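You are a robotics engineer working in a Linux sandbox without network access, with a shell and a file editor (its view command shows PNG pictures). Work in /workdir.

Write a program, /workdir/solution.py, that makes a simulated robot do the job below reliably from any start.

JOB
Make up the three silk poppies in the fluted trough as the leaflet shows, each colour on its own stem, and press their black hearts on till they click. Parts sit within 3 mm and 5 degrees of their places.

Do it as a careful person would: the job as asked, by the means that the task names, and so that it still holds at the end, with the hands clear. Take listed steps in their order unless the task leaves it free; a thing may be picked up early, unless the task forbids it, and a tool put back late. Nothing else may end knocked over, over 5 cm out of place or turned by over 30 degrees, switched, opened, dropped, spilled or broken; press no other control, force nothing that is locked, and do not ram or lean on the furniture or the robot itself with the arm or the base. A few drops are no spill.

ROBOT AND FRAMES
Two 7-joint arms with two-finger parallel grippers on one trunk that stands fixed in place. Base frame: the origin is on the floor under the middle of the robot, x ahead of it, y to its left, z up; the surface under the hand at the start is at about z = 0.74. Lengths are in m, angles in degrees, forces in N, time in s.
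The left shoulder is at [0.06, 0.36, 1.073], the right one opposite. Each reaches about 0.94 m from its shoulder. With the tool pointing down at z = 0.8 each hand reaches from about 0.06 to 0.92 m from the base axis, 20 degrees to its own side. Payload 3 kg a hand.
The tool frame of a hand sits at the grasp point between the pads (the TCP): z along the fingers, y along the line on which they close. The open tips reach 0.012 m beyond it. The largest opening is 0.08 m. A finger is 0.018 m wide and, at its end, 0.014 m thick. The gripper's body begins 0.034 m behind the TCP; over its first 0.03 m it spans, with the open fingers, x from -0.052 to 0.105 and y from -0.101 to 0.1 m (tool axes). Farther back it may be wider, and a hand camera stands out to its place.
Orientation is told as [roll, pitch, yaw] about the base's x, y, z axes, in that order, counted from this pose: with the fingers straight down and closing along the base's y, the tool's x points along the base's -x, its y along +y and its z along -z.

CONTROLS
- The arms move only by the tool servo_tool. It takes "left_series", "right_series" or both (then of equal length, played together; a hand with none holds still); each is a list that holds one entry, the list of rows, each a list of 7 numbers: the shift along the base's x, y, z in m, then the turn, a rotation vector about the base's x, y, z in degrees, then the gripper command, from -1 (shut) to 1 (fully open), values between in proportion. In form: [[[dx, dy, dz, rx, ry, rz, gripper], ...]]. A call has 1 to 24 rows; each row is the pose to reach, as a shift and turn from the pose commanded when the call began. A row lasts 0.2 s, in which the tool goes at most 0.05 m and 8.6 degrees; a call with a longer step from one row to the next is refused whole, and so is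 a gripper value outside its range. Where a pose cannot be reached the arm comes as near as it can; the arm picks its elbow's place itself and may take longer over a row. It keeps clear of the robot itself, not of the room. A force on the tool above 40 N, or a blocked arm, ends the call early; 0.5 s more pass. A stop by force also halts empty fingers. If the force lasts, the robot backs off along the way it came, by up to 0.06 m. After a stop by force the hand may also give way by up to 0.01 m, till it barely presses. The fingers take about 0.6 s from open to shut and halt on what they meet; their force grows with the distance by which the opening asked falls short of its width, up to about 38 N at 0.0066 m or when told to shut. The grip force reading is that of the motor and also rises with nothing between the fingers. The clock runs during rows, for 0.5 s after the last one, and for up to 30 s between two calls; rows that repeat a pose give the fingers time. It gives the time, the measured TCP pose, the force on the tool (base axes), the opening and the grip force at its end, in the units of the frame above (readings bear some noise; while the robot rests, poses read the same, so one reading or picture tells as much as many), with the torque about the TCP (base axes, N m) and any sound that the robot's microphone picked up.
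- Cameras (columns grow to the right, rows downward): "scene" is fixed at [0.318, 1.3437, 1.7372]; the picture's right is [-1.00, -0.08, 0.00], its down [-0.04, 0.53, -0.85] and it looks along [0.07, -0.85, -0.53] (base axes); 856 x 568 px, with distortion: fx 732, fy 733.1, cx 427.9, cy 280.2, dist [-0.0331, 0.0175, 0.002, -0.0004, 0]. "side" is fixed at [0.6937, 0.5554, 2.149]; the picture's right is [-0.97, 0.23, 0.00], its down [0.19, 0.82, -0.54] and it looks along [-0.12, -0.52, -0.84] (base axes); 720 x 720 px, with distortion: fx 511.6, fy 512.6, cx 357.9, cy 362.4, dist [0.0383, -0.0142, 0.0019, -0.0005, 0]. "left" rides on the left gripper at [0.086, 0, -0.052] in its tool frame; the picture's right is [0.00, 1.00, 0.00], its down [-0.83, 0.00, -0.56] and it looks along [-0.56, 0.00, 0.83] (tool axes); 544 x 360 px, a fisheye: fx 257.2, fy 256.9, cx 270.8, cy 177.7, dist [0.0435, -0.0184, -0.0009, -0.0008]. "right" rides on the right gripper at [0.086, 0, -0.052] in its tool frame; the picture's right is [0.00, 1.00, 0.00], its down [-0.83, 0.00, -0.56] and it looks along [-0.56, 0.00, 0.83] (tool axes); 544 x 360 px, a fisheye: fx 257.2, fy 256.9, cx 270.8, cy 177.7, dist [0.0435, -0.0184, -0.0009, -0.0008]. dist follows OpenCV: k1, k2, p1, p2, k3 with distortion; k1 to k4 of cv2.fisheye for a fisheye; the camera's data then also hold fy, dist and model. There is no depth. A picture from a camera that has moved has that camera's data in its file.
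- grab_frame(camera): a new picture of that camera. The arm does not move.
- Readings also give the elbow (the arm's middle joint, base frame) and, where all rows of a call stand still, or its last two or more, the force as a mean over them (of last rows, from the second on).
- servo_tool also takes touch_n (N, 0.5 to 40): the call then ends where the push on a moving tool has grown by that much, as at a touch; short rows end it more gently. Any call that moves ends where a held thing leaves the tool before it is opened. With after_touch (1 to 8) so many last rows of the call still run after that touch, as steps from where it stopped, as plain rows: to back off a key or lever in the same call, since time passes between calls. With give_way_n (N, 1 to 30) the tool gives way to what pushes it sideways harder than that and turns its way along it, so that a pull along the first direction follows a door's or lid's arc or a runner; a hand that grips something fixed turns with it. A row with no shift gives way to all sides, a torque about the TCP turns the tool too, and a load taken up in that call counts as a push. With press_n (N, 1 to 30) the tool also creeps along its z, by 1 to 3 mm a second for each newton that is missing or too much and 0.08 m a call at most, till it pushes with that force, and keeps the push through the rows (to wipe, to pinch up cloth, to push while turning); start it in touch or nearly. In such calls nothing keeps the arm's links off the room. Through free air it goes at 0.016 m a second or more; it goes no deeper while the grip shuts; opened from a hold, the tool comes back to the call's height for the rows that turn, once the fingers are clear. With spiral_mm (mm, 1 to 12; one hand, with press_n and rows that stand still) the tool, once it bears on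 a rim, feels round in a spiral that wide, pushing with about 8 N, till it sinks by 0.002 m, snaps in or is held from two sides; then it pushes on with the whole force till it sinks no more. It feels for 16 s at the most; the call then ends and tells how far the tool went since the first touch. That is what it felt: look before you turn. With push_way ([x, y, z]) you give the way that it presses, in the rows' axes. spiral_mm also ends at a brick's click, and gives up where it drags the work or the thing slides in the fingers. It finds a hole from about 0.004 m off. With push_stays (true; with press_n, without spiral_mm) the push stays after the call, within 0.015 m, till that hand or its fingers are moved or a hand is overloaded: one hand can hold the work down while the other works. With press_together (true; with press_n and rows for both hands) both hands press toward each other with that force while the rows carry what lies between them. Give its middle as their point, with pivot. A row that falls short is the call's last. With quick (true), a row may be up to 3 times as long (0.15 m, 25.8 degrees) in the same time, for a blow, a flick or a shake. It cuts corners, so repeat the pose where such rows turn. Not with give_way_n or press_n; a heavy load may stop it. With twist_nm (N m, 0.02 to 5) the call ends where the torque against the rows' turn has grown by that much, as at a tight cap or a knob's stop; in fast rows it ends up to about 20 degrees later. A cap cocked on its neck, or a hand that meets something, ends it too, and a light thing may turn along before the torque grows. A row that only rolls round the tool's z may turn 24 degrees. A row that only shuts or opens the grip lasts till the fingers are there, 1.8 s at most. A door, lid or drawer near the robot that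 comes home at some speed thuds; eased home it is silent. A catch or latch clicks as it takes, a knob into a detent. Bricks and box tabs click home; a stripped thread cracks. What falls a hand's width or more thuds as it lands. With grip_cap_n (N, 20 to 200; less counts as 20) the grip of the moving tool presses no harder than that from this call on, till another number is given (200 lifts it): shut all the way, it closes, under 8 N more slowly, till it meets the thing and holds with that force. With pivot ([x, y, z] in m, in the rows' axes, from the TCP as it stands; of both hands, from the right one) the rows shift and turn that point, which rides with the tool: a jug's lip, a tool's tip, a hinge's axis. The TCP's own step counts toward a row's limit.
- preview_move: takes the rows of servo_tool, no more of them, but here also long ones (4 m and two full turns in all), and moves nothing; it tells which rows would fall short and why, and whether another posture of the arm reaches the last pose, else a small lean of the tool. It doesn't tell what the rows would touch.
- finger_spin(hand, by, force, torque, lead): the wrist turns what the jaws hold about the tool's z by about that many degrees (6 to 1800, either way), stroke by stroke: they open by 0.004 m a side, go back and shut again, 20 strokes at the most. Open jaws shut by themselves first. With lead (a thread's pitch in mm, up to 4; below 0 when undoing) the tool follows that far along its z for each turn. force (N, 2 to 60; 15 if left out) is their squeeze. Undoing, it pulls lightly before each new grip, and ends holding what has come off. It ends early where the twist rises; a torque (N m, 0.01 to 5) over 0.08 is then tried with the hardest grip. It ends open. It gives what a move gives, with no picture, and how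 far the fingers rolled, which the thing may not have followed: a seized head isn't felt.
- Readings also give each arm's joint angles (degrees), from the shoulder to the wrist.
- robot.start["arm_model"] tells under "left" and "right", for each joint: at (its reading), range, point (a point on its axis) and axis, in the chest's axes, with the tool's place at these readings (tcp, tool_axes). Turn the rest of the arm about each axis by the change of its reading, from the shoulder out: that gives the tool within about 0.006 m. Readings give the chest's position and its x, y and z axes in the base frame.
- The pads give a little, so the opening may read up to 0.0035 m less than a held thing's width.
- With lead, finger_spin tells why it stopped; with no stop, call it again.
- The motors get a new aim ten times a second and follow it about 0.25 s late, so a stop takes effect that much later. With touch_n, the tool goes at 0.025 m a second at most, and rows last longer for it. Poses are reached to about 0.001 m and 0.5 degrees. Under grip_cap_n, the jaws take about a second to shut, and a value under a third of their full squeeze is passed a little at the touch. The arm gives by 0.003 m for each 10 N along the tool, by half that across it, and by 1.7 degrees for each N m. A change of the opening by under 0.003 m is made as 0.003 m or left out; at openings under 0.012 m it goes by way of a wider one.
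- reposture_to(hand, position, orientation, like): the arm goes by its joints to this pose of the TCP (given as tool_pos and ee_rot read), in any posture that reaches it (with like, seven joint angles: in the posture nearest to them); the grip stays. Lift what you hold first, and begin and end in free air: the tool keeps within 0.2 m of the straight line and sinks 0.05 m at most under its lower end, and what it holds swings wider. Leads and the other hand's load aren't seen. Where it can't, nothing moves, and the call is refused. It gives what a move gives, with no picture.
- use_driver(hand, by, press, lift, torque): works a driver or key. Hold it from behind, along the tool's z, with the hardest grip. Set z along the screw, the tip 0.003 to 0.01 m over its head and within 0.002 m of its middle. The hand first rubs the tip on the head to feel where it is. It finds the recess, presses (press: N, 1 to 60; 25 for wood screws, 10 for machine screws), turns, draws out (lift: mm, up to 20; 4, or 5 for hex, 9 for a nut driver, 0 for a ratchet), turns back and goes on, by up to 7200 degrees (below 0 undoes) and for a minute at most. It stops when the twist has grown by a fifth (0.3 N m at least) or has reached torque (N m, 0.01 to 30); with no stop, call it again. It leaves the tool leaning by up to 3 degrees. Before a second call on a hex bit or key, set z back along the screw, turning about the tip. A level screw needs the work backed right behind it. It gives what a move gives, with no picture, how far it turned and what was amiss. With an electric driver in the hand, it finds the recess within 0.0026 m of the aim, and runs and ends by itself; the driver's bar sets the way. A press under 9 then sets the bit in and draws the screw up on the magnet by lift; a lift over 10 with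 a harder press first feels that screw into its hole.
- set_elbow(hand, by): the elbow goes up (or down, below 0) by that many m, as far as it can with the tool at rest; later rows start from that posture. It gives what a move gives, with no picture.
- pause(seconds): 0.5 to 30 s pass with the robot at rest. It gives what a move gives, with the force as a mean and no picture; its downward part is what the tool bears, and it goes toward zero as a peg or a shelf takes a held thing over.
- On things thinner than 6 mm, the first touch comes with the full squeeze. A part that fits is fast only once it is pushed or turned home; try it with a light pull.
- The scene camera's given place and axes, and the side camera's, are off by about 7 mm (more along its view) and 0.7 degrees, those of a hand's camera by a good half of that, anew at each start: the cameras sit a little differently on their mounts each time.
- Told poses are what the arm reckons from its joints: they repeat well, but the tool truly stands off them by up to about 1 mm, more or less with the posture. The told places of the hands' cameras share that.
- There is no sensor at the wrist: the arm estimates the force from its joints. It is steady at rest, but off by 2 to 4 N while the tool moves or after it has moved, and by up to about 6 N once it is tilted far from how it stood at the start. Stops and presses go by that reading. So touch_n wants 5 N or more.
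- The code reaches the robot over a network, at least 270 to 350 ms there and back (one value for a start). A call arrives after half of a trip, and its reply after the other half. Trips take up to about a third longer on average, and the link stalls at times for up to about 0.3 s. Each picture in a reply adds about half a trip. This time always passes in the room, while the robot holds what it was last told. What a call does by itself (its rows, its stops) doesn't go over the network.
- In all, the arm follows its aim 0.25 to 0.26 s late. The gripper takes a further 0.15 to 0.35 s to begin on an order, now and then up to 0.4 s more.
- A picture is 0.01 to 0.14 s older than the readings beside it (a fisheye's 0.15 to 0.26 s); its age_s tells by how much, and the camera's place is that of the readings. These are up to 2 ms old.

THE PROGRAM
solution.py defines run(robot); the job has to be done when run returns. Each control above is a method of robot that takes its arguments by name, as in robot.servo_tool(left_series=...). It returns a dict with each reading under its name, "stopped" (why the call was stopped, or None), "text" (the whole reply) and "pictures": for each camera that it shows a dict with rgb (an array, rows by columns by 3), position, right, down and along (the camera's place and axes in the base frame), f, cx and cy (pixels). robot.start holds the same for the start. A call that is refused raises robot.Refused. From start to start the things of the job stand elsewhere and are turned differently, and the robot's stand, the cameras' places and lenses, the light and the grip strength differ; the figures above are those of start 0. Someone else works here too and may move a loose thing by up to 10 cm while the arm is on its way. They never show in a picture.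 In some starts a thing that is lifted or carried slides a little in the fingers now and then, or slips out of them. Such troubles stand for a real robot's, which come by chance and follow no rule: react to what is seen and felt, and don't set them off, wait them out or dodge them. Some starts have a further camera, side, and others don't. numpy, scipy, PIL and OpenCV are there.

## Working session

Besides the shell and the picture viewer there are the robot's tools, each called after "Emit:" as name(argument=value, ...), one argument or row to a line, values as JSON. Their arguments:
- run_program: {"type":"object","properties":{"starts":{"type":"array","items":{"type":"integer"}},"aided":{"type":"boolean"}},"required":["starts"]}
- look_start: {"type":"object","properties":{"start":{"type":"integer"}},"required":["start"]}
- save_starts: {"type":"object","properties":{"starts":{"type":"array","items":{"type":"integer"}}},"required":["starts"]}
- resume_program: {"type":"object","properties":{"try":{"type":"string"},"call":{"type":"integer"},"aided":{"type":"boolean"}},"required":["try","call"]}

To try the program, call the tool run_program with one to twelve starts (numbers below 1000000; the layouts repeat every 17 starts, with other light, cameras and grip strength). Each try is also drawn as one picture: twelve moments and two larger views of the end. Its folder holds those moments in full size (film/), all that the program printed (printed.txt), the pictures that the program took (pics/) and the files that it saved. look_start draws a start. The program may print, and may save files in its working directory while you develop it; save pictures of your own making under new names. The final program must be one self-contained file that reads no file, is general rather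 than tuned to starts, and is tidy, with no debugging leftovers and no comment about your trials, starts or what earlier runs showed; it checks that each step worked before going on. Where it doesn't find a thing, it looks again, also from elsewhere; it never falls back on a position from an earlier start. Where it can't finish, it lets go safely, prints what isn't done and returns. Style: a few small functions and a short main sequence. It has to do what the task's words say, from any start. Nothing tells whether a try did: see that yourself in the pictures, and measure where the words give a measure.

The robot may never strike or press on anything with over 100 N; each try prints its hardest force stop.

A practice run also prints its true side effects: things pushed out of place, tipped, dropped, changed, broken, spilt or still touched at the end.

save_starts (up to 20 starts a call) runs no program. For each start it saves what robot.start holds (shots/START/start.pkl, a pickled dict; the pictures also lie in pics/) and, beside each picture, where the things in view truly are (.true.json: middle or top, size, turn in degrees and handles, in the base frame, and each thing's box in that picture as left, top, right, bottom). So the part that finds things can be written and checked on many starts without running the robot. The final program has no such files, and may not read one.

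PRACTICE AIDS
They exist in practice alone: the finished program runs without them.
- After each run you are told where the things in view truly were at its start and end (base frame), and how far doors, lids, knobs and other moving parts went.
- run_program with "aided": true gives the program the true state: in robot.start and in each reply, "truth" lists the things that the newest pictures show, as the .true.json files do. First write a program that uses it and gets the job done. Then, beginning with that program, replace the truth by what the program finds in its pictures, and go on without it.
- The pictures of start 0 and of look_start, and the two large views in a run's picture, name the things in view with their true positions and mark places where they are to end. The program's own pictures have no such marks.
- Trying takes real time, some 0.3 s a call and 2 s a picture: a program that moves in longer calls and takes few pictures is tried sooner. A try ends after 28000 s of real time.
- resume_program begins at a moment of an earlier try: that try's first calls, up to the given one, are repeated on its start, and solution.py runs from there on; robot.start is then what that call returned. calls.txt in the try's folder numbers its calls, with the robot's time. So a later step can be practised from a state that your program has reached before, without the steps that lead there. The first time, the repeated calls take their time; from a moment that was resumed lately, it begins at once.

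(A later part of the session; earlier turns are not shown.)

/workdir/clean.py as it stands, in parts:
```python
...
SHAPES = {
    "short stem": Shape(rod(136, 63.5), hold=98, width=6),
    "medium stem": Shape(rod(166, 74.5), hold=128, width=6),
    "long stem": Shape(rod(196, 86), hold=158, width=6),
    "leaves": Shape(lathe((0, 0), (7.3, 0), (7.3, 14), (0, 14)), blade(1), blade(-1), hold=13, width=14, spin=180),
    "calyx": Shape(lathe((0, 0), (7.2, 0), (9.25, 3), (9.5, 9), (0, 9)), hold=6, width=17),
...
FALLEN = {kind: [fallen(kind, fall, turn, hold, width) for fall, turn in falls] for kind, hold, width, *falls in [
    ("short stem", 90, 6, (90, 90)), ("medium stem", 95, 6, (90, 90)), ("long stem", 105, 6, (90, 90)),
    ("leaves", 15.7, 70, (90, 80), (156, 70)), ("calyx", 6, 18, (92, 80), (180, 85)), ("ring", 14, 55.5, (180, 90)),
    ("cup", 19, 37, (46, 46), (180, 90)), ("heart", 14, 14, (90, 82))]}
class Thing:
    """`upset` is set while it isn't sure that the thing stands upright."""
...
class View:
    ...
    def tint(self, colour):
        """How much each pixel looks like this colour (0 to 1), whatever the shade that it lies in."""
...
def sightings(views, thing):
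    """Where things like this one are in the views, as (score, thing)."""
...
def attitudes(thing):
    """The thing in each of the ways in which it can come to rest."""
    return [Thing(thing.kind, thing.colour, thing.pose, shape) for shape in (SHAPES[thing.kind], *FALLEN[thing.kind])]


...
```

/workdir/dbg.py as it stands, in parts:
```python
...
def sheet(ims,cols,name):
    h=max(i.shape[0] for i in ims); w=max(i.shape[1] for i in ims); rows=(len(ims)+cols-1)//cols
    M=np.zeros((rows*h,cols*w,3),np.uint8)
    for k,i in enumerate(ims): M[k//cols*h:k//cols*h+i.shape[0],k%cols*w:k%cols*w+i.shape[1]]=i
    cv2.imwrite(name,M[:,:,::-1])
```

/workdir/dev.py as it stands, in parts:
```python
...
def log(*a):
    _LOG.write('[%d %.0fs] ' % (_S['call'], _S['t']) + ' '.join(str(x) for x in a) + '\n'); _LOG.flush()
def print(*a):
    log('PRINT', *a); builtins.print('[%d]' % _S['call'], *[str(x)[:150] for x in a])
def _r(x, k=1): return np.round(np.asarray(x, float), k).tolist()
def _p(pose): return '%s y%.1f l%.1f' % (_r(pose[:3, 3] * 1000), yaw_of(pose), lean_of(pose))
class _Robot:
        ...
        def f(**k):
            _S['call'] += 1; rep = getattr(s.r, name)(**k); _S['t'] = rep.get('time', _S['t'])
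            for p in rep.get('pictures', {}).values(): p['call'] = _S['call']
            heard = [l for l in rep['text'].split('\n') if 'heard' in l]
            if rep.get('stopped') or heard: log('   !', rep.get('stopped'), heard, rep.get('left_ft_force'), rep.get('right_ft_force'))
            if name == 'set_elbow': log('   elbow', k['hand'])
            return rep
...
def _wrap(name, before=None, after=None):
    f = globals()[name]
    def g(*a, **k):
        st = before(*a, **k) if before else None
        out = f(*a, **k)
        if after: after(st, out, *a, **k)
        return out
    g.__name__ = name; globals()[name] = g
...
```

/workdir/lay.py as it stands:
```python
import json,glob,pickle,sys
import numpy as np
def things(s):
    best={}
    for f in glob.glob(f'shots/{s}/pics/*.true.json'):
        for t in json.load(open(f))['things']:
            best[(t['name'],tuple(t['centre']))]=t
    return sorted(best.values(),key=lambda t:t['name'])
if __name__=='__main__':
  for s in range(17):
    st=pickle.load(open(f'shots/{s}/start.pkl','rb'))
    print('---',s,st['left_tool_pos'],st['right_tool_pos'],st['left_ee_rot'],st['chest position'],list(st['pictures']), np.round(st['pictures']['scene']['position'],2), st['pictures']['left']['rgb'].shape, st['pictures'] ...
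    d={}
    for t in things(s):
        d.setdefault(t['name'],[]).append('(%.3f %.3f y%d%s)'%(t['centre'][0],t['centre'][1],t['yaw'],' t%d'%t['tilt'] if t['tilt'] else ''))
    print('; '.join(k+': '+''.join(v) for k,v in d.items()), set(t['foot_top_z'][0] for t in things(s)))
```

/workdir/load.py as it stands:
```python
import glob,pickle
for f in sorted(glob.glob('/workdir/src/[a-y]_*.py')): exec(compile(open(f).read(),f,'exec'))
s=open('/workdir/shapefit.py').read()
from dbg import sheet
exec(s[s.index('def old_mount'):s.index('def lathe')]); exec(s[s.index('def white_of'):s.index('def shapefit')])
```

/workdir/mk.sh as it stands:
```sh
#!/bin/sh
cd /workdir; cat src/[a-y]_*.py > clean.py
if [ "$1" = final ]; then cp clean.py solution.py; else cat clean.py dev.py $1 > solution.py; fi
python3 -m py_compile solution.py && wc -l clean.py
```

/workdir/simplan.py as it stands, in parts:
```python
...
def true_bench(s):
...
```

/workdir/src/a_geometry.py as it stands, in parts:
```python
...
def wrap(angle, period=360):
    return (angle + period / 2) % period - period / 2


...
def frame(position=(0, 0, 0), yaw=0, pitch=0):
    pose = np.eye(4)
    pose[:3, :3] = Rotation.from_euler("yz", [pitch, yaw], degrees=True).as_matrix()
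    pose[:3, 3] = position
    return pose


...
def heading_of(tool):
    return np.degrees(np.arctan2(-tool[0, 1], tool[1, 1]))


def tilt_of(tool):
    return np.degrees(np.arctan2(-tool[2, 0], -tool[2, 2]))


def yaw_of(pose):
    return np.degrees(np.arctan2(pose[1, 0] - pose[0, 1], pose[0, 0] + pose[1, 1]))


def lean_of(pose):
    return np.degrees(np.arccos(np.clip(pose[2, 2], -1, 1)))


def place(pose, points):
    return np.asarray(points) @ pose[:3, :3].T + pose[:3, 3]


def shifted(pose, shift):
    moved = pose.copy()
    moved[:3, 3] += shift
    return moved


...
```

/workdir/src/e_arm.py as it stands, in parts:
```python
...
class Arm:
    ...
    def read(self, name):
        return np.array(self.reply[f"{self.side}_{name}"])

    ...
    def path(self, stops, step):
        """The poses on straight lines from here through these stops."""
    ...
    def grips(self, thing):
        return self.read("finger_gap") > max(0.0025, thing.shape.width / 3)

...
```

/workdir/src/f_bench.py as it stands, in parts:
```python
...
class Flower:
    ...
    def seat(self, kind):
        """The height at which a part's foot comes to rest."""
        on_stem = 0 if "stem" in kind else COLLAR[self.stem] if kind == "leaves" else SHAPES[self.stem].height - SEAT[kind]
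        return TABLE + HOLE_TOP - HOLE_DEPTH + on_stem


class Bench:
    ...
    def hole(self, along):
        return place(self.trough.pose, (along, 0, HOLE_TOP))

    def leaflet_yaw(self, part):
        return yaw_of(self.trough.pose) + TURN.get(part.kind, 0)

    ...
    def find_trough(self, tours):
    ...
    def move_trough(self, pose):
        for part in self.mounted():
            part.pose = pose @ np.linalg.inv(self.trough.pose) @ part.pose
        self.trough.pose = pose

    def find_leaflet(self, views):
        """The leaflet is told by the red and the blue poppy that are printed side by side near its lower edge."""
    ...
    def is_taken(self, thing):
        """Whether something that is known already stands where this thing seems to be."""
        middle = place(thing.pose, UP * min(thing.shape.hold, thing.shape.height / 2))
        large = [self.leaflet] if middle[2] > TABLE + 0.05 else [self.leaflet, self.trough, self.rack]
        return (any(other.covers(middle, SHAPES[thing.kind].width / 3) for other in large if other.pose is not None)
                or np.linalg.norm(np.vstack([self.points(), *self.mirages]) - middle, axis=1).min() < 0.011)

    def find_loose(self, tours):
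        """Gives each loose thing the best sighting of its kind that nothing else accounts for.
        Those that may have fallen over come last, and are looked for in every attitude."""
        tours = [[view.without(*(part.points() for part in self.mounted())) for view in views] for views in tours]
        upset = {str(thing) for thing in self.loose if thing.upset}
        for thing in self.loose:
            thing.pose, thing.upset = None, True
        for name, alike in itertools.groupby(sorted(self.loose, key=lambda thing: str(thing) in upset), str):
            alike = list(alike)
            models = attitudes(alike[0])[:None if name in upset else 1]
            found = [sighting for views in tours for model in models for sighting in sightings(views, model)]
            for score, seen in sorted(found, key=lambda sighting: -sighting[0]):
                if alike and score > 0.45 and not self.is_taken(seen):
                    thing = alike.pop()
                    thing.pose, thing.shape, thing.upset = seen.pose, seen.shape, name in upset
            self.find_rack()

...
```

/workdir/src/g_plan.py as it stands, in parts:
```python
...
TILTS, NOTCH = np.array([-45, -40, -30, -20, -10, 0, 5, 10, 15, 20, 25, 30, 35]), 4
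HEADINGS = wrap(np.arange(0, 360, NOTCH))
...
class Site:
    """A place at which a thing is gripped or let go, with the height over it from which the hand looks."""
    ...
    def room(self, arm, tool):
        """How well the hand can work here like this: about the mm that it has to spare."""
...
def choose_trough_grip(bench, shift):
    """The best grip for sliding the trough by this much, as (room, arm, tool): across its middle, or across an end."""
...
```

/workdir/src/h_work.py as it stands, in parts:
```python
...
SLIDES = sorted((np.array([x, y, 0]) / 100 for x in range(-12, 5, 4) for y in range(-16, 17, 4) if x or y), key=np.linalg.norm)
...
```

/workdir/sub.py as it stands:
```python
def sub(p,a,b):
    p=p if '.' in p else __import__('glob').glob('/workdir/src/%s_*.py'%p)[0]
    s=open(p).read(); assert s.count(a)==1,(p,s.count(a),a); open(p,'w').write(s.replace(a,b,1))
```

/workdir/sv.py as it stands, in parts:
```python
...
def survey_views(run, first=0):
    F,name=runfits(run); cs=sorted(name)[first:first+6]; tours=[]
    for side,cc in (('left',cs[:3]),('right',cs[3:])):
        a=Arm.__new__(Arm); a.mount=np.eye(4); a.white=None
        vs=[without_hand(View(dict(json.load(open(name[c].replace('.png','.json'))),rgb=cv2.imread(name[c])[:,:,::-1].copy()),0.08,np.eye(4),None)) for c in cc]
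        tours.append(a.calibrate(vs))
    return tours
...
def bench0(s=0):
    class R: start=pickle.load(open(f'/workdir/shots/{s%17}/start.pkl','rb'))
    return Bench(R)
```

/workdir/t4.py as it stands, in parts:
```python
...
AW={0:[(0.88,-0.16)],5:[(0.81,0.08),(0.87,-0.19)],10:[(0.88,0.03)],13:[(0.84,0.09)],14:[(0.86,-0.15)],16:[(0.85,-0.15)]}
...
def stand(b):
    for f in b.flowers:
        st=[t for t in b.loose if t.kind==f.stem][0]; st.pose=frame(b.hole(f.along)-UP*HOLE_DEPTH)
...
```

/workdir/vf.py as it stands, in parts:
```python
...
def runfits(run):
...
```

```bash
cd /workdir && cat dev.py t18.py simplan.py sv.py lg.sh x3.py
```

```text
# ======== DEV TAIL (not in the final file)
import pickle, time, traceback, builtins
_LOG = open('log.txt', 'w'); _FITS = []; _S = dict(call=0, robot=None, t=0, pecks=[], bench=None)
def log(*a):
    _LOG.write('[%d %.0fs] ' % (_S['call'], _S['t']) + ' '.join(str(x) for x in a) + '\n'); _LOG.flush()
def print(*a):
    log('PRINT', *a); builtins.print('[%d]' % _S['call'], *[str(x)[:150] for x in a])
def _r(x, k=1): return np.round(np.asarray(x, float), k).tolist()
def _p(pose): return '%s y%.1f l%.1f' % (_r(pose[:3, 3] * 1000), yaw_of(pose), lean_of(pose))
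class _Robot:
    def __init__(s, r): s.r = r; s.start = r.start; s.Refused = r.Refused
    def __getattr__(s, name):
        def f(**k):
            _S['call'] += 1; rep = getattr(s.r, name)(**k); _S['t'] = rep.get('time', _S['t'])
            for p in rep.get('pictures', {}).values(): p['call'] = _S['call']
            heard = [l for l in rep['text'].split('\n') if 'heard' in l]
            if rep.get('stopped') or heard: log('   !', rep.get('stopped'), heard, rep.get('left_ft_force'), rep.get('right_ft_force'))
            if name == 'set_elbow': log('   elbow', k['hand'])
            return rep
        return f
_fit = fit
def fit(views, thing, pose, spread, *a):
    out, share = _fit(views, thing, pose, spread, *a)
    caller = traceback.extract_stack(limit=5); names = [c.name for c in caller]
    if 'sightings' not in names:
        vs = []
        for v in views:
            d = {k: x for k, x in v.__dict__.items() if k not in ('rgb', 'tints', 'clear', 'picture')}
            d['picture'] = {k: x for k, x in v.picture.items() if k != 'rgb'}; d['clear'] = cv2.imencode('.png', v.clear)[1]; vs.append(d)
        _FITS.append(dict(call=_S['call'], who=[n for n in names[:-1] if n[0] != '<' and n != 'best_fit'][-1], views=vs, kind=thing.kind, colour=thing.colour, pose=pose, spread=spread, out=out, share=share, args=a))
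    return out, share
def _wrap(name, before=None, after=None):
    f = globals()[name]
    def g(*a, **k):
        st = before(*a, **k) if before else None
        out = f(*a, **k)
        if after: after(st, out, *a, **k)
        return out
    g.__name__ = name; globals()[name] = g
def _lev(arm): return tool_frame((0, 0, 0), 0, tilt_of(arm.pose)) @ arm.grip
def _lp(P): return '%s rot%s' % (_r(P[:3, 3] * 1000), _r(Rotation.from_matrix(P[:3, :3]).as_euler('zyx', degrees=True)[::-1]))
_wrap('survey', None, lambda st, out, b, *a: log('SURVEY trough', _p(b.trough.pose), '|', '; '.join('%s %s' % (t, None if t.pose is None else _p(t.pose)) for t in b.loose)))
_wrap('locate', lambda v, t, *a, **k: t.pose.copy(), lambda st, out, v, t, *a, **k: log('  locate', t, len(v), _p(out), 'd', _r((out - st)[:3, 3] * 1000), 'share %.2f' % max(f['share'] for f in _FITS[-5:] if f['kind'] == t.kind and f['call'] == _S['call'])))
_wrap('feel_grip', lambda arm, *a, **k: _lev(arm), lambda st, out, arm, v, *a, **k: log('  grip', arm.held, len(v), _lp(_lev(arm)), 'd', _r((_lev(arm) - st)[:3, 3] * 1000), 'share %.2f gap %.1f sag %.1f' % (out or 0, 1000 * arm.read('finger_gap'), 1000 * arm.sag)))
_wrap('choose_grip', None, lambda st, out, *a: log('PICK', out[0].thing, out[1].side, _p(out[0].pose), 'h%.0f t%.0f room %.0f' % (heading_of(out[2]), tilt_of(out[2]), out[0].room(out[1], out[2]))))
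_wrap('choose_drop', None, lambda st, out, arm, *a: log(' DROP', _p(out[1]), 'h%.0f t%.0f room %.0f' % (heading_of(T := out[1] @ np.linalg.inv(arm.grip)), tilt_of(T), out[0].room(arm, T))))
def _pk(st, out, arm, tool, *a):
    n = _S.pop('lags', 0); d = a[1][n - 1] if out else None
    log('  PECK', arm.held, d); _S['pecks'].append(arm.held.kind[:2] + ('' if d == (0, 0) else 'X' if d is None else '(%g,%g)' % d))
_wrap('peck', lambda *a: _S.pop('lags', 0), _pk)
_lag = Arm.lag
def _l(s): x = _lag(s); _S['lags'] = _S.get('lags', 0) + 1; log('   lag %.1f F' % (x * 1000), s.read('ft_force').tolist()); return x
Arm.lag = _l
_wrap('check_seat', None, lambda st, out, b, arm, f, part: log('  SEAT', part, 'dz %.1f' % (1000 * (_FITS[-1]['out'][2, 3] - f.seat(part.kind))), 'share %.2f' % max(x['share'] for x in _FITS[-5:] if x['call'] == _S['call']), 'yaw err %.1f' % out))
_wrap('turn_part', None, lambda st, out, b, arm, site, angle: (log('  TWIST', site.thing, _r(angle), 'h%.0f t%.0f' % (heading_of(arm.pose), tilt_of(arm.pose))), _S['pecks'].append('T%d' % angle)))
_wrap('press_heart', None, lambda st, out, b, arm, f, lean: (log('  PRESS', f.clicked, _r(1000 * lean), 'h%.0f t%.0f' % (heading_of(arm.pose), tilt_of(arm.pose))), _S['pecks'].append('CLICK' if f.clicked else 'NOCLICK')))
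_wrap('find_lean', None, lambda st, out, b, arm, f: (log('  LEAN', f, d := _r(1000 * out[:2])), _S['pecks'].append('L%.0f' % np.hypot(*d))))
_wrap('push_leaves', None, lambda st, out, b, f, turn: (log('  PUSH', f, _r(turn)), _S['pecks'].append('P%d' % turn)))
_wrap('set_down', None, lambda st, out, *a: _S['pecks'].append('_'))
_run = run
def run(robot):
    t0 = time.time()
    try: _run(_Robot(robot))
    except Exception: builtins.print(traceback.format_exc()[-1500:]); log(traceback.format_exc())
    finally:
        pickle.dump(_FITS, open('fits.pkl', 'wb')); builtins.print('calls', _S['call'], 'sim', _S['t'], 'real %.0f' % (time.time() - t0), ' '.join(_S['pecks']))
from simplan import *
from t4 import AW
def sim2(s,b=None):
    b=b or true_bench(s); out=''; t0=time.time()
    G=make_room.__globals__
    def slide(bench,shift):
        r,arm,tool=choose_trough_grip(bench,shift); nonlocal out; out+=' SLIDE%s %s h%.0f t%.0f r%.1f'%(np.rint(shift[:2]*100).astype(int).tolist(),arm.side[0],heading_of(tool),tilt_of(tool),r); bench.move_trough(shifted(bench.trough.pose,shift))
    G['slide']=slide
    for step in STEPS[:-1]:
        out+=' | '+step[:2]
        for f in b.flowers:
            c=[t for t in b.loose if (t.kind,t.colour)==f.needs(step)]; th=c[0]
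            hard=[t for t in c if any(np.linalg.norm(t.pose[:2,3]-p)<0.03 for p in AW.get(s,[]))]
            easy=[t for t in c if t not in hard]
            if easy: th=easy[0]; pose=goal_site(b,f,th).pose
            else:
              for leg in range(4):
                goal,found=ways(b,f,th); ch=lambda:choose_grip(b,[th],found); sc,site,arm,tool=ch()
                if sc<5:
                    try: make_room(b,ch,max(sc+2,ENOUGH))
                    except Trouble: continue
                if sc<ENOUGH: out+=' !!(%.2f,%.2f)'%tuple(th.pose[:2,3]); pose=goal.pose; break
                arm.held=th; arm.grip=np.linalg.inv(tool)@th.pose; to,pose=choose_drop(arm,found); t2=pose@np.linalg.inv(arm.grip); arm.held=None
                out+=' >%s%.0f(h%.0f t%.0f),%.0f'%(arm.side[0],site.room(arm,tool),heading_of(tool),tilt_of(tool),to.room(arm,t2)); th.pose=pose
                if to is goal: break
            b.loose.remove(th); th.pose=pose
            if step!='stem': th.pose=frame((*f.top()[:2],f.seat(th.kind)),yaw_of(pose))
            f.parts.append(th)
    if b.home is not None: slide(b,(b.home-b.trough.pose)[:3,3])
    print(s,round(time.time()-t0),out,flush=True)
if __name__=='__main__':
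    for s in sys.argv[1:]: sim2(int(s))
from load import *
import time,sys
from lay import things
NAMES={'leaves':'leaf pair','calyx':'flower calyx','ring':'wide petal ring','cup':'small petal cup'}
def true_bench(s):
    class R: start=pickle.load(open(f'shots/{s}/start.pkl','rb'))
    b=Bench(R); T=things(s); t=[t for t in T if 'trough' in t['name']][0]; b.trough.pose=frame((*t['centre'][:2],TABLE),t['yaw'])
    b.leaflet.pose=pickle.load(open('leaflets.pkl','rb'))[s]
    rng=np.random.default_rng(s); T=[T[i] for i in rng.permutation(len(T))]
    for th in b.loose:
        if th.kind=='heart': continue
        t=[t for t in T if t['name']==NAMES.get(th.kind,th.kind)][0]; T.remove(t); th.pose=frame((*t['centre'][:2],t['foot_top_z'][0]),t['yaw'])
    b.find_rack(); return b
def sim(s,b=None):
    b=b or true_bench(s); out=''; t0=time.time()
    for step in STEPS[:-1]:
        out+=' | '+step[:2]
        for f in b.flowers:
            for leg in range(3):
                c=[t for t in b.loose if (t.kind,t.colour)==f.needs(step)] if leg==0 else [th]
                try:
                    goal,found=ways(b,f,c[0]); site,arm,tool=choose_grip(b,c,found); th=site.thing
                    arm.held=th; arm.grip=np.linalg.inv(tool)@th.pose; to,pose=choose_drop(arm,found); t2=pose@np.linalg.inv(arm.grip); arm.held=None
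                except Trouble as e: th=c[0]; out+=' !!(%.2f,%.2f)'%tuple(th.pose[:2,3]); b.arms[0].held=b.arms[1].held=None; to=goal; pose=goal.pose
                else: out+=('>' if leg else ' ')+'%s%.0f,%.0f'%(arm.side[0],site.room(arm,tool),to.room(arm,t2))
                th.pose=pose
                if to is goal: break
            b.loose.remove(th)
            if step!='stem': th.pose=frame((*f.top()[:2],f.seat(th.kind)),yaw_of(pose))
            f.parts.append(th)
    print(s,round(time.time()-t0),out,flush=True)
if __name__=='__main__':
    for s in sys.argv[1:]: sim(int(s))
from vf import *
import json
def survey_views(run, first=0):
    F,name=runfits(run); cs=sorted(name)[first:first+6]; tours=[]
    for side,cc in (('left',cs[:3]),('right',cs[3:])):
        a=Arm.__new__(Arm); a.mount=np.eye(4); a.white=None
        vs=[without_hand(View(dict(json.load(open(name[c].replace('.png','.json'))),rgb=cv2.imread(name[c])[:,:,::-1].copy()),0.08,np.eye(4),None)) for c in cc]
        tours.append(a.calibrate(vs))
    return tours
def triang(obs):
    from scipy.optimize import least_squares
    r=least_squares(lambda p:np.concatenate([v.project(p[None])[0]-uv for v,uv in obs]),[0.9,0,0.8]); return r.x,np.abs(r.fun).max()
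def old_views(run):
    e=pickle.load(open(f'/workdir/runs/{run}/e.pkl','rb')); tours=[]
    for side in ('left','right'):
        a=Arm.__new__(Arm); a.mount=np.eye(4); a.white=None
        tours.append(a.calibrate([without_hand(View(p,0.08,np.eye(4),None)) for p in e[side]]))
    return tours
def bench0(s=0):
    class R: start=pickle.load(open(f'/workdir/shots/{s%17}/start.pkl','rb'))
    return Bench(R)
#!/bin/sh
# lg.sh RUN from to
awk -F'[[ ]' -v a=$2 -v b=$3 '$2+0>=a && $2+0<=b' runs/$1/log.txt | sed 's/green //; s/the commanded pose now.*//' | cut -c1-${4:-150}
def _run(robot):
    robot.start.setdefault('chest position', [0, 0, 1.0728])
    b = Bench(robot); b.loose = []; survey(b)
    for f in b.flowers:
        f.arm = b.arms[int(f.along > 0)]
        for st in STEPS:
            th = Thing(*f.needs(st)); th.pose = frame((*b.hole(f.along)[:2], f.seat(th.kind)), b.leaflet_yaw(th)); f.parts.append(th)
    for f in b.flowers: f.clicked = True
    for action, flower in itertools.product((finish,), reversed(b.flowers)):
        persist(b, 'x', action, flower)
    for f, turn in zip(b.flowers[::-1] * 2, (30, -45, 70, -10, 12, -8)):
        push_leaves(b, f, turn); finish(b, f)
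    withdraw(b)
_go = Arm.go
def _g(s, *a, **k):
    _go(s, *a, **k)
    if tilt_of(s.pose) < -15: log('   low', s.side, s.read('joint angles').tolist(), s.read('elbow').tolist(), _r(1000 * (s.measured() - s.pose)[:3, 3]))
Arm.go = _g
```

```bash
cd /workdir && python3 - <<'E'
s=open('dev.py').read()
a=s.index("_wrap('choose_grip'"); b=s.index("\n",a)
s=s[:a]+"""def _ch(name):
    def after(st, out, *a):
        if 'make_room' not in [c.name for c in traceback.extract_stack(limit=6)]:
            log(name, out[1].thing, out[2].side, _p(out[1].pose), 'h%.0f t%.0f room %.0f score %.1f' % (heading_of(out[3]), tilt_of(out[3]), out[1].room(out[2], out[3]), out[0]))
    return after
_wrap('choose_grip', None, _ch('PICK')); _wrap('choose_righting', None, _ch('RIGHT'))
_wrap('examine', None, lambda st, out, b, t: (log(' EXAMINE', t, _p(t.pose), [x.shape for x in attitudes(t)].index(t.shape)), _S['pecks'].append('E%d' % [x.shape for x in attitudes(t)].index(t.shape))))
_wrap('slide', lambda b, sh: (log('SLIDE', _r(1000 * sh), (lambda r, a, t: (r, a and a.side, a and (heading_of(t), tilt_of(t))))(*choose_trough_grip(b, sh))), _S['pecks'].append('SLIDE')), None)"""+s[b:]
s=s.replace("kind=thing.kind, colour=thing.colour, pose=pose","kind=thing.kind, att=_att(thing), colour=thing.colour, pose=pose")
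s=s.replace("_fit = fit\n","""_fit = fit
def _att(t):
    al = [SHAPES[t.kind], *FALLEN.get(t.kind, []), *(f.righted for f in FALLEN.get(t.kind, []))]
    return al.index(t.shape)
""")
s=s.replace("None if t.pose is None else _p(t.pose))","None if t.pose is None else _p(t.pose) + (' A%d' % _att(t) if t.upset else ''))")
s=s.replace("def _p(pose): return '%s y%.1f l%.1f' % (_r(pose[:3, 3] * 1000), yaw_of(pose), lean_of(pose))","def _p(pose): return '%s y%.1f l%.1f' % (_r(pose[:3, 3] * 1000), yaw_of(pose), np.degrees(np.arccos(np.clip(pose[2, 2], -1, 1))))")
open('dev.py','w').write(s)
E
cat vf.py sub.py; python3 - <<'E'
import sys; sys.path.insert(0,'/workdir')
from sub import sub
sub('a','''def lean_of(pose):
    return np.degrees(np.arccos(np.clip(pose[2, 2], -1, 1)))


''','')
E
grep -n lean_of *.py src/*.py | grep -v "^clean\|^solution" | head
```

```text
from load import *
import sys,os,re
def runfits(run):
    d=glob.glob('/workdir/runs/%s*'%run)[0] if not os.path.isdir('/workdir/runs/'+run) else '/workdir/runs/'+run
    calls=[int(l.split()[0]) for l in open(d+'/calls.txt') if 'grab_frame' in l]
    pics=sorted([p for p in glob.glob(d+'/pics/*.png') if not os.path.basename(p).startswith('000')],key=lambda p:int(os.path.basename(p).split('_')[0]))
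    if len(pics)<len(calls):
        off=len(open(d+'/calls.txt').readlines())-int(re.search(r'calls (\d+)',open(d+'/printed.txt').read())[1]); calls=[c-off for c in calls if c>off]
    name=dict(zip(calls,pics)); F=pickle.load(open(d+'/fits.pkl','rb'))
    def mk(dd):
        v=View.__new__(View); v.__dict__.update(dd); v.picture=dict(dd['picture']); v.picture['rgb']=cv2.imread(name[v.picture['call']])[:,:,::-1].copy()
        v.rgb=v.picture['rgb'].astype(np.float32); v.tints={}; v.clear=cv2.imdecode(dd['clear'],0); return v
    for f in F: f['get']=(lambda f=f:[mk(x) for x in f['views']])
    return F,name
if __name__=='__main__':
    F,name=runfits(sys.argv[1]); ims=[]; size=int(os.environ.get('SZ',400))
    for a in sys.argv[2:]:
        if a=='list':
            for i,f in enumerate(F): print(i,f['call'],f['who'],f['kind'],[v['picture'].get('call') for v in f['views']],round(f['share'],2))
        elif a[0]=='p': ims.append((255*(cv2.imread(name[int(a[1:])])[::-1,::-1,::-1]/255)**0.6).astype(np.uint8))
        else:
            f=F[int(a)]
            for v in f['get'](): ims.append(show(v,SHAPES[f['kind']],f['out'],f['colour'],size))
    if ims: sheet(ims,min(len(ims),int(os.environ.get('COLS',3))),'v/o.png')
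def sub(p,a,b):
    p=p if '.' in p else __import__('glob').glob('/workdir/src/%s_*.py'%p)[0]
    s=open(p).read(); assert s.count(a)==1,(p,s.count(a),a); open(p,'w').write(s.replace(a,b,1))
```

```bash
cd /workdir && sed -i "s/SHAPES\[f\['kind'\]\],f\['out'\]/[SHAPES[f['kind']],*FALLEN.get(f['kind'],[]),*(x.righted for x in FALLEN.get(f['kind'],[]))][f.get('att',0)],f['out']/" vf.py && cat t4.py t5.py; ls shots/10 shots/10/pics; python3 -c "
from lay import things
for t in things(10): print(t['name'],[round(x,3) for x in t['centre']],round(t['yaw']))
"
```

```text
from simplan import *
AW={0:[(0.88,-0.16)],5:[(0.81,0.08),(0.87,-0.19)],10:[(0.88,0.03)],13:[(0.84,0.09)],14:[(0.86,-0.15)],16:[(0.85,-0.15)]}
def draw(b,s):
    im=np.full((300,520,3),255,np.uint8); px=lambda p:np.c_[260-p[:,1]*520,300-(p[:,0]-0.53)*520].astype(int)
    for x in np.arange(0.6,1.1,0.1): cv2.line(im,tuple(px(np.array([[x,1]]))[0].tolist()),tuple(px(np.array([[x,-1]]))[0].tolist()),(220,220,220))
    for t in [b.trough,b.rack,b.leaflet,*b.loose]:
        if t.pose is None: continue
        for u,v in px(place(t.pose,t.shape.points)): cv2.circle(im,(int(u),int(v)),0,dict(green=(0,140,0),red=(0,0,255),blue=(255,0,0),cream=(0,160,200),white=(150,150,150))[t.colour],-1)
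    cv2.putText(im,str(s),(5,25),0,0.8,(0,0,0),2); return im
def best_room(b,th):
    site=Site(b,th,th.pose); r=by_grip(site.rooms(b.arms),yaw_of(th.pose))+grippable(th); i=np.unravel_index(r.argmax(),r.shape)
    return r.max(),b.arms[i[0]].side[0],TILTS[i[1]],wrap(HEADINGS[i[2]]+yaw_of(th.pose))
def stand(b):
    for f in b.flowers:
        st=[t for t in b.loose if t.kind==f.stem][0]; st.pose=frame(b.hole(f.along)-UP*HOLE_DEPTH)
if __name__=='__main__':
  if sys.argv[1]=='draw':
    ims=[draw(true_bench(s),s) for s in AW]; cv2.imwrite('v/o.png',np.vstack([np.hstack(ims[:3]),np.hstack(ims[3:])]))
  else:
   for s in map(int,sys.argv[1:]):
    for p in AW[s]:
        b=true_bench(s); th=min([t for t in b.loose if t.pose is not None],key=lambda t:np.linalg.norm(t.pose[:2,3]-p)); P0=b.trough.pose.copy(); out=''
        b.loose=[t for t in b.loose if t is th or 'stem' in t.kind]
        for dx,dy in ((-0.04,0),(-0.03,0.03),(-0.03,-0.03),(-0.07,0),(-0.1,0)):
            b.trough.pose=shifted(P0,(dx,dy,0)); stand(b); out+=' (%d,%d): %.0f %s t%d h%d'%(dx*100,dy*100,*best_room(b,th))
        print(s,th.kind,out,flush=True)
from t4 import *
def raw(b,th,look=True):
    site=Site(b,th,th.pose); res={}
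    for arm in b.arms:
      for t in range(-50,36,5):
        for h in range(-180,180,6):
            T=site.tool(h,t); sl=min(arm.slack(T),arm.slack(shifted(T,UP*0.035)))
            if sl<0: continue
            d=abs(wrap(h-yaw_of(th.pose),180)); gap=site.gap; k='hi' if t<0 else 'lo'
            if th.kind=='leaves':
                k+=' d%d'%(25 if d<=25 else 45 if d<=45 else 60 if d<=60 else 90); gap=0.03 if d<=25 else 0.055 if d<=45 else 0.07 if d<=60 else 0.08
            c=min(arm.clearance(p,gap,site.points) for p in [T,*site.lookouts(arm,T)[1:]*look])*1000
            if c>res.get(k,(0,))[0]: res[k]=(round(min(c,30)),arm.side[0],t,h,round(sl*1000))
    return res
if __name__=='__main__':
  for s in map(int,sys.argv[1:]):
    for p in AW[s]:
        b=true_bench(s); th=min([t for t in b.loose if t.pose is not None],key=lambda t:np.linalg.norm(t.pose[:2,3]-p)); P0=b.trough.pose.copy()
        for dx,dy,w in ((0,0,0),(-0.035,0,0),(-0.07,0,0)):
            b.trough.pose=shifted(P0,(dx,dy,0))@frame(yaw=w); print(s,th.kind,dx,dy,w,'; '.join('%s %s'%(k,' '.join(map(str,v))) for k,v in sorted(raw(b,th).items())),flush=True)
shots/10:
pics
start.pkl

shots/10/pics:
000_left.json
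000_left.png
000_left.true.json
000_right.json
000_right.png
000_right.true.json
000_scene.json
000_scene.png
000_scene.true.json
000_side.json
000_side.png
000_side.true.json
flower calyx [0.692, 0.12, 0.744] -93
flower calyx [0.607, 0.203, 0.744] -22
flower calyx [0.747, 0.264, 0.744] 14
fluted trough [0.751, -0.034, 0.767] -101
leaf pair [0.877, 0.026, 0.748] -68
leaf pair [0.768, 0.218, 0.748] -19
leaf pair [0.829, 0.378, 0.748] -2
long stem [0.86, 0.299, 0.842] -90
medium stem [0.86, 0.247, 0.827] -90
short stem [0.86, 0.198, 0.812] -90
small petal cup [0.72, -0.436, 0.751] -38
small petal cup [0.713, -0.262, 0.751] -54
small petal cup [0.594, -0.286, 0.751] 15
wide petal ring [0.797, -0.326, 0.748] -92
wide petal ring [0.823, -0.43, 0.748] -7
wide petal ring [0.855, -0.224, 0.748] 7
```

```bash
cd /workdir && python3 t4.py draw
```

```text
(no output)
```

View /workdir/v/o.png

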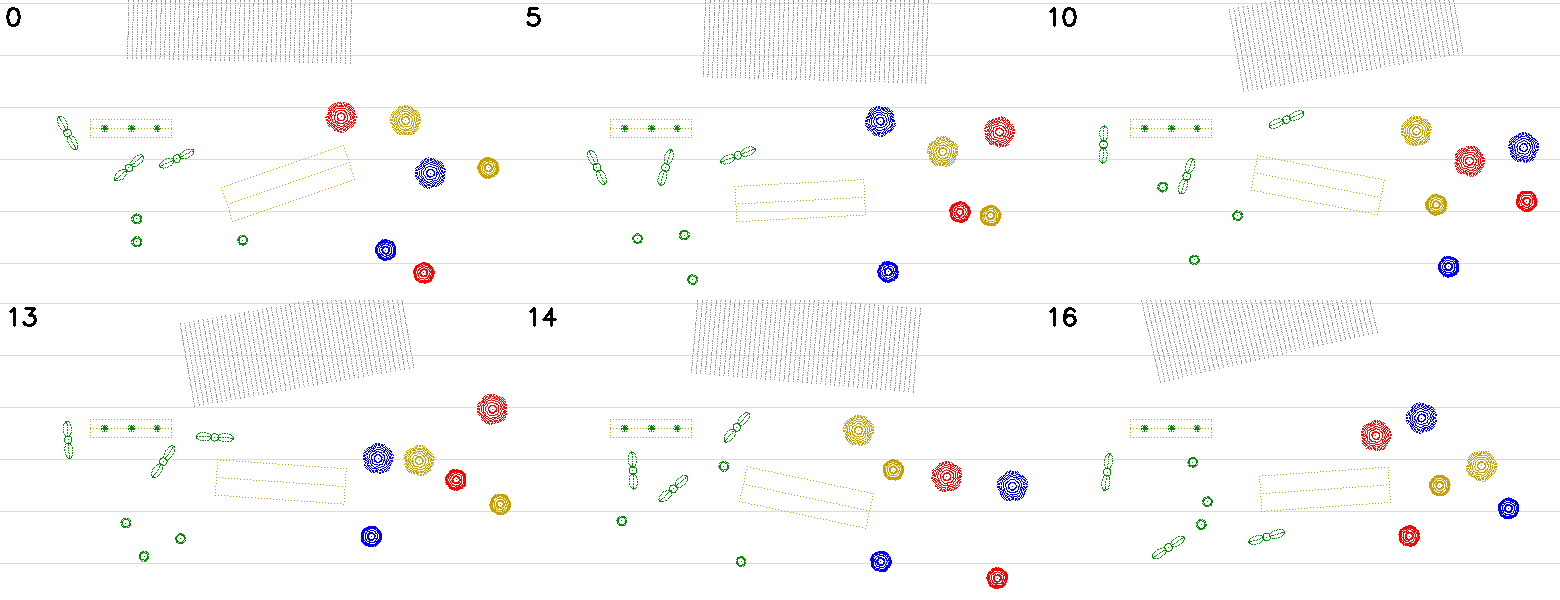

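```bash
cd /workdir && cat > t19.py <<'E'
from t4 import *
b=true_bench(10); stand(b); th=min([t for t in b.loose if t.pose is not None],key=lambda t:np.linalg.norm(t.pose[:2,3]-AW[10][0])); P0=b.trough.pose.copy()
for f in b.flowers:
    st=[t for t in b.loose if t.kind==f.stem][0]; b.loose.remove(st); f.parts.append(st)
b.loose=[t for t in b.loose if t is th or t.kind!='leaves']
for sh in SLIDES:
    if sh[0]>=0: continue
    g=choose_trough_grip(b,sh)[0]
    b.move_trough(shifted(P0,sh)); site=Site(b,th,th.pose); r=site.grips(b.arms); i=np.unravel_index(r.argmax(),r.shape)
    print(sh[:2],'grip %.1f'%g,'room %.1f'%r.max(),b.arms[i[0]].side[0],TILTS[i[1]],round(wrap(HEADINGS[i[2]]+yaw_of(th.pose))),flush=True); b.move_trough(P0)
E
OMP_NUM_THREADS=1 python3 t19.py
```

```text
[-0.04  0.  ] grip 4.6 room 0.0 l -40 148
[-0.04 -0.04] grip 4.6 room 0.0 l -45 152
[-0.04  0.04] grip -99.0 room -5.3 l -45 156
[-0.08  0.  ] grip 4.6 room -5.3 l -45 160
[-0.08 -0.04] grip 4.6 room -4.8 l -45 160
[-0.08  0.04] grip -99.0 room -13.5 l -40 148
[-0.04 -0.08] grip -99.0 room 1.1 l -40 156
[-0.04  0.08] grip -99.0 room -3.9 l -45 160
[-0.08 -0.08] grip 4.6 room 1.7 l -45 152
[-0.08  0.08] grip -99.0 room -9.5 l -45 172
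[-0.12  0.  ] grip -99.0 room -7.6 l -40 148
[-0.12 -0.04] grip -99.0 room -6.4 l -40 148
[-0.12  0.04] grip -99.0 room -3.6 l -40 148
[-0.04 -0.12] grip -99.0 room 4.3 l -40 168
[-0.04  0.12] grip -99.0 room -10.8 l -45 152
[-0.12 -0.08] grip -99.0 room -0.1 l -40 168
[-0.12  0.08] grip -99.0 room -5.2 l -40 148
[-0.08 -0.12] grip -99.0 room 5.0 l -45 160
[-0.08  0.12] grip -99.0 room -9.5 l -40 148
[-0.04 -0.16] grip -99.0 room 5.0 l -45 164
[-0.04  0.16] grip -99.0 room -7.6 l -40 172
[-0.12 -0.12] grip -99.0 room 5.0 l -45 160
[-0.12  0.12] grip -99.0 room -4.9 l -45 152
[-0.08 -0.16] grip -99.0 room 5.0 l -45 160
[-0.08  0.16] grip -99.0 room -11.1 l -40 148
[-0.12 -0.16] grip -99.0 room 5.0 l -45 160
[-0.12  0.16] grip -99.0 room -5.6 l -40 164
```

```bash
cd /workdir && sed -i 's/^for sh in SLIDES:/for sh in [np.array([x,y,0])\/100 for x in (-2,-4,-6,-8,-10) for y in (-6,-8,-10,-12)]:/' t19.py && OMP_NUM_THREADS=1 python3 t19.py; cat > t20.py <<'E'
from t4 import *
def ghosts(b,index):
    return [place(frame((*b.hole(f.along)[:2], f.seat(o.kind)), b.leaflet_yaw(o)), o.shape.sparse) for o,f in zip(b.loose[:index], itertools.cycle(b.flowers))]
for s in map(int,sys.argv[1:]):
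    b=true_bench(s); out=''
    for i,th in enumerate(b.loose):
        if th.pose is None or i<3: continue
        site=Site(b,th,th.pose,skip=b.loose[:i]); site.points=np.concatenate([site.points,*ghosts(b,i)]); later=site.grips(b.arms).max()
        if later<7:
            now=Site(b,th,th.pose).grips(b.arms).max(); out+=' | %s(%.2f,%.2f) later %.1f now %.1f'%(th.kind,*th.pose[:2,3],later,now)
    print(s,out,flush=True)
E
export OMP_NUM_THREADS=1; (python3 t20.py 0 1 2 3 4 5 6 7 8 > o1.txt &  python3 t20.py 9 10 11 12 13 14 15 16 > o2.txt; wait); cat o1.txt o2.txt
```

```text
[-0.02 -0.06] grip 4.6 room 0.0 l -45 152
[-0.02 -0.08] grip 4.6 room 0.0 l -45 152
[-0.02 -0.1 ] grip -99.0 room 0.0 l -45 152
[-0.02 -0.12] grip -99.0 room 1.5 l -40 172
[-0.04 -0.06] grip 4.6 room 0.4 l -40 148
[-0.04 -0.08] grip -99.0 room 1.1 l -40 156
[-0.04 -0.1 ] grip -99.0 room 2.9 l -40 160
[-0.04 -0.12] grip -99.0 room 4.3 l -40 168
[-0.06 -0.06] grip 4.6 room 0.8 l -45 152
[-0.06 -0.08] grip 4.6 room 4.3 l -40 152
[-0.06 -0.1 ] grip -99.0 room 4.4 l -40 160
[-0.06 -0.12] grip -99.0 room 4.8 l -45 168
[-0.08 -0.06] grip 4.6 room -2.0 l -40 172
[-0.08 -0.08] grip 4.6 room 1.7 l -45 152
[-0.08 -0.1 ] grip 4.6 room 4.9 l -45 152
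[-0.08 -0.12] grip -99.0 room 5.0 l -45 160
[-0.1  -0.06] grip 4.6 room -3.5 l -40 148
[-0.1  -0.08] grip 4.6 room -0.4 l -40 168
[-0.1 -0.1] grip 4.6 room 3.7 l -40 148
[-0.1  -0.12] grip -99.0 room 5.0 l -45 160
0  | ring(0.88,-0.16) later 0.0 now 0.0
1  | ring(0.87,-0.23) later 6.3 now 6.3
2 
3 
4 
5  | leaves(0.81,0.08) later 0.7 now 2.0 | ring(0.87,-0.19) later 1.4 now 21.0
6 
7 
8 
9 
10  | leaves(0.88,0.03) later 0.0 now 0.0
11 
12 
13  | leaves(0.84,0.09) later 0.0 now 0.0
14  | ring(0.86,-0.15) later 0.0 now 15.6
15 
16  | ring(0.85,-0.15) later 0.0 now 2.4
```

```bash
cd /workdir && python3 - <<'E'
from sub import sub
sub('h','for x in range(-12, 5, 4) for y in range(-16, 17, 4)','for x in range(-12, 5, 2) for y in range(-14, 15, 2)')
E
./mk.sh; cat > t21.py <<'E'
from sv import *
for run in sys.argv[1:]:
    t0=time.time() if 0 else 0
    tours=survey_views(run); b=bench0(int(run.split('start')[1]))
    b.find_trough(tours); b.find_leaflet(tours[0]+tours[1]); b.find_loose(tours)
    hs=sorted([(round(s,2),*np.round(t.pose[:2,3],3).tolist()) for v in tours for s,t in sightings(v,Thing('heart','black'))],reverse=True)
    chosen=[np.round(t.pose[:2,3],3).tolist() if t.pose is not None else None for t in b.loose if t.kind=='heart']
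    others=[h for h in hs if all(c is None or np.hypot(h[1]-c[0],h[2]-c[1])>0.012 for c in chosen)]
    best=[max([h[0] for h in hs if c and np.hypot(h[1]-c[0],h[2]-c[1])<0.012],default=0) for c in chosen]
    print(run,'missing',[str(t) for t in b.loose if t.pose is None],chosen,best,'next',others[:2],flush=True)
E
export OMP_NUM_THREADS=1; R=$(ls runs | grep -E "^(024|028)_start[0-9]+$"); A=$(echo $R | cut -d' ' -f1-7); B=$(echo $R | cut -d' ' -f8-); (timeout 550 python3 t21.py $A > o1.txt 2>&1 & timeout 550 python3 t21.py $B > o2.txt 2>&1; wait); cat o1.txt o2.txt
```

```text
1437 clean.py
024_start1 missing [] [[0.581, 0.336], [0.573, 0.079], [0.572, 0.227]] [np.float64(0.72), np.float64(0.74), np.float64(0.79)] next [(np.float64(0.35), 0.806, 0.267), (np.float64(0.34), 0.88, 0.303)]
024_start12 missing [] [[0.59, 0.256], [0.631, 0.235], [0.596, 0.158]] [np.float64(0.83), np.float64(0.83), np.float64(0.9)] next [(np.float64(0.54), 0.647, 0.376), (np.float64(0.46), 1.039, 0.548)]
024_start3 missing ['cream ring'] [[0.583, 0.253], [0.599, 0.119], [0.669, 0.12]] [np.float64(0.74), np.float64(0.76), np.float64(0.83)] next [(np.float64(0.52), 0.649, 0.345), (np.float64(0.52), 0.649, 0.345)]
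024_start6 missing [] [[0.571, 0.277], [0.593, 0.246], [0.599, 0.044]] [np.float64(0.68), np.float64(0.69), np.float64(0.75)] next [(np.float64(0.33), 0.79, 0.398), (np.float64(0.33), 0.651, -0.273)]
024_start7 missing [] [[0.643, 0.242], [0.597, 0.163], [0.587, 0.205]] [np.float64(0.77), np.float64(0.81), np.float64(0.84)] next [(np.float64(0.45), 1.051, -0.026), (np.float64(0.43), 0.613, 0.048)]
024_start9 missing [] [[0.641, 0.331], [0.619, 0.212], [0.574, 0.148]] [np.float64(0.67), np.float64(0.68), np.float64(0.72)] next [(np.float64(0.41), 0.878, 0.268), (np.float64(0.38), 0.878, 0.214)]
028_start205 missing [] [[0.581, 0.335], [0.572, 0.226], [0.573, 0.077]] [np.float64(0.76), np.float64(0.77), np.float64(0.81)] next [(np.float64(0.51), 1.015, -0.019), (np.float64(0.5), 1.017, -0.028)]
028_start206 missing [] [[0.627, 0.049], [0.57, 0.252], [0.586, 0.217]] [np.float64(0.82), np.float64(0.85), np.float64(0.86)] next [(np.float64(0.43), 0.874, 0.378), (np.float64(0.38), 0.874, 0.299)]
028_start207 missing [] [[0.58, 0.253], [0.596, 0.12], [0.666, 0.121]] [np.float64(0.81), np.float64(0.86), np.float64(0.89)] next [(np.float64(0.38), 0.868, 0.299), (np.float64(0.37), 0.667, 0.181)]
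028_start208 missing [] [[0.561, 0.245], [0.579, 0.33], [0.569, 0.174]] [np.float64(0.59), np.float64(0.62), np.float64(0.65)] next [(np.float64(0.36), 0.682, -0.4), (np.float64(0.31), 0.681, -0.401)]
028_start210 missing [] [[0.571, 0.277], [0.593, 0.245], [0.596, 0.043]] [np.float64(0.74), np.float64(0.74), np.float64(0.85)] next [(np.float64(0.4), 1.04, 0.548), (np.float64(0.34), 0.794, 0.086)]
028_start212 missing [] [[0.607, 0.312], [0.612, 0.053], [0.637, 0.151]] [np.float64(0.82), np.float64(0.83), np.float64(0.86)] next [(np.float64(0.4), 1.097, 0.535), (np.float64(0.4), 0.88, 0.299)]
028_start215 missing [] [[0.565, 0.146], [0.588, 0.203], [0.634, 0.2]] [np.float64(0.78), np.float64(0.81), np.float64(0.83)] next [(np.float64(0.47), 0.681, 0.393), (np.float64(0.47), 0.681, 0.393)]
028_start219 missing [] [[0.589, 0.199], [0.627, 0.212], [0.599, 0.134]] [np.float64(0.72), np.float64(0.73), np.float64(0.81)] next [(np.float64(0.38), 0.881, 0.268), (np.float64(0.36), 0.882, 0.215)]
```

```bash
cd /workdir && cat > t22.py <<'E'
from sv import *
from lay import things
run=sys.argv[1]; tours=survey_views(run); b=bench0(3)
b.find_trough(tours); b.find_leaflet(tours[0]+tours[1])
print([ (np.round(t['centre'],3).tolist()) for t in things(int(run.split('start')[1])%17) if 'ring' in t['name']])
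for v in tours:
    print([(round(float(s),2),*np.round(t.pose[:2,3],3).tolist(),b.is_taken(t)) for s,t in sightings(v,Thing('ring','cream'))])
F,name=runfits(run); cs=sorted(name)[3:6]
sheet([(255*(cv2.imread(name[c])[::-1,::-1,::-1]/255)**0.6).astype(np.uint8) for c in cs]+[np.dstack([255*v.tint('cream')[::-1,::-1]]*3).astype(np.uint8) for v in tours[1]],3,'v/o.png')
E
python3 t22.py 024_start3
```

```text
[[0.822, -0.33, 0.748], [0.84, -0.448, 0.748], [0.78, -0.239, 0.748]]
[(0.43, 0.85, 0.2, np.False_), (0.47, 0.857, 0.302, np.False_), (0.37, 0.92, -0.045, True), (0.39, 0.961, -0.257, True), (0.21, 0.618, -0.114, np.False_), (0.3, 0.839, -0.444, np.False_), (0.21, 0.737, 0.055, True), (0.21, 0.695, -0.139, True), (0.2, 1.004, 0.08, True), (0.06, 0.598, 0.266, np.False_), (0.06, 0.612, 0.105, np.False_), (0.06, 0.683, 0.108, np.False_), (0.21, 0.945, -0.175, True)]
[(0.53, 0.865, 0.309, np.False_), (0.39, 0.836, -0.449, np.False_), (0.43, 0.851, 0.19, np.False_), (0.2, 0.616, -0.117, np.False_), (0.38, 0.923, -0.011, True), (0.33, 0.957, -0.237, True), (0.26, 0.694, -0.143, True), (0.19, 0.734, 0.055, True), (0.11, 0.663, 0.138, np.False_), (0.07, 0.614, 0.137, np.False_), (0.06, 0.597, 0.273, np.False_), (0.13, 0.947, -0.153, True)]
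```

View /workdir/v/o.png

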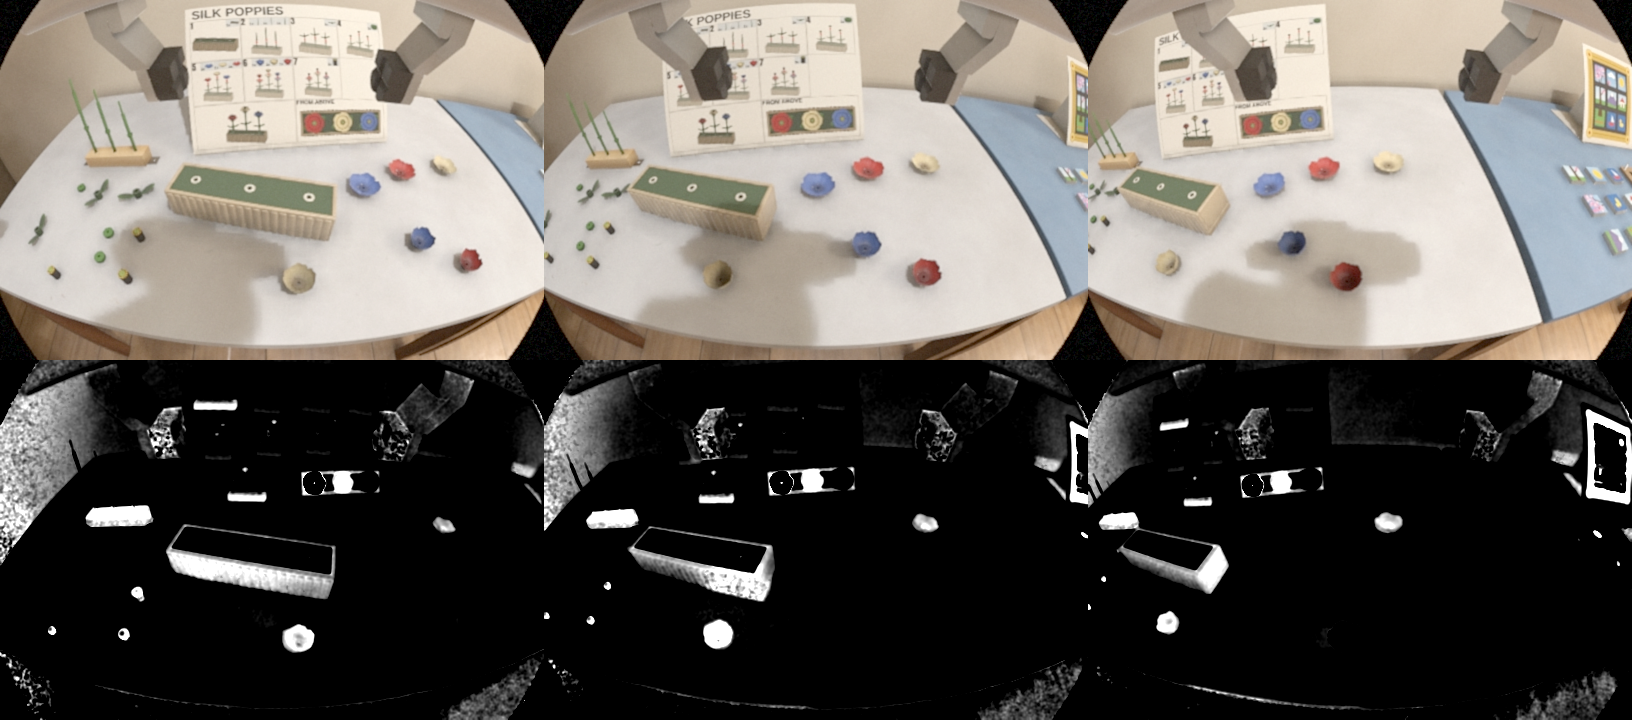

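```bash
cd /workdir && python3 - <<'E'
from sub import sub
sub('f','if alike and score > 0.45 and not self.is_taken(seen):','if alike and score > 0.32 and not self.is_taken(seen):')
sub('f','seen.pose, seen.shape, name in upset','seen.pose, seen.shape, name in upset or score < 0.45')
E
./mk.sh
```

```text
1437 clean.py
```

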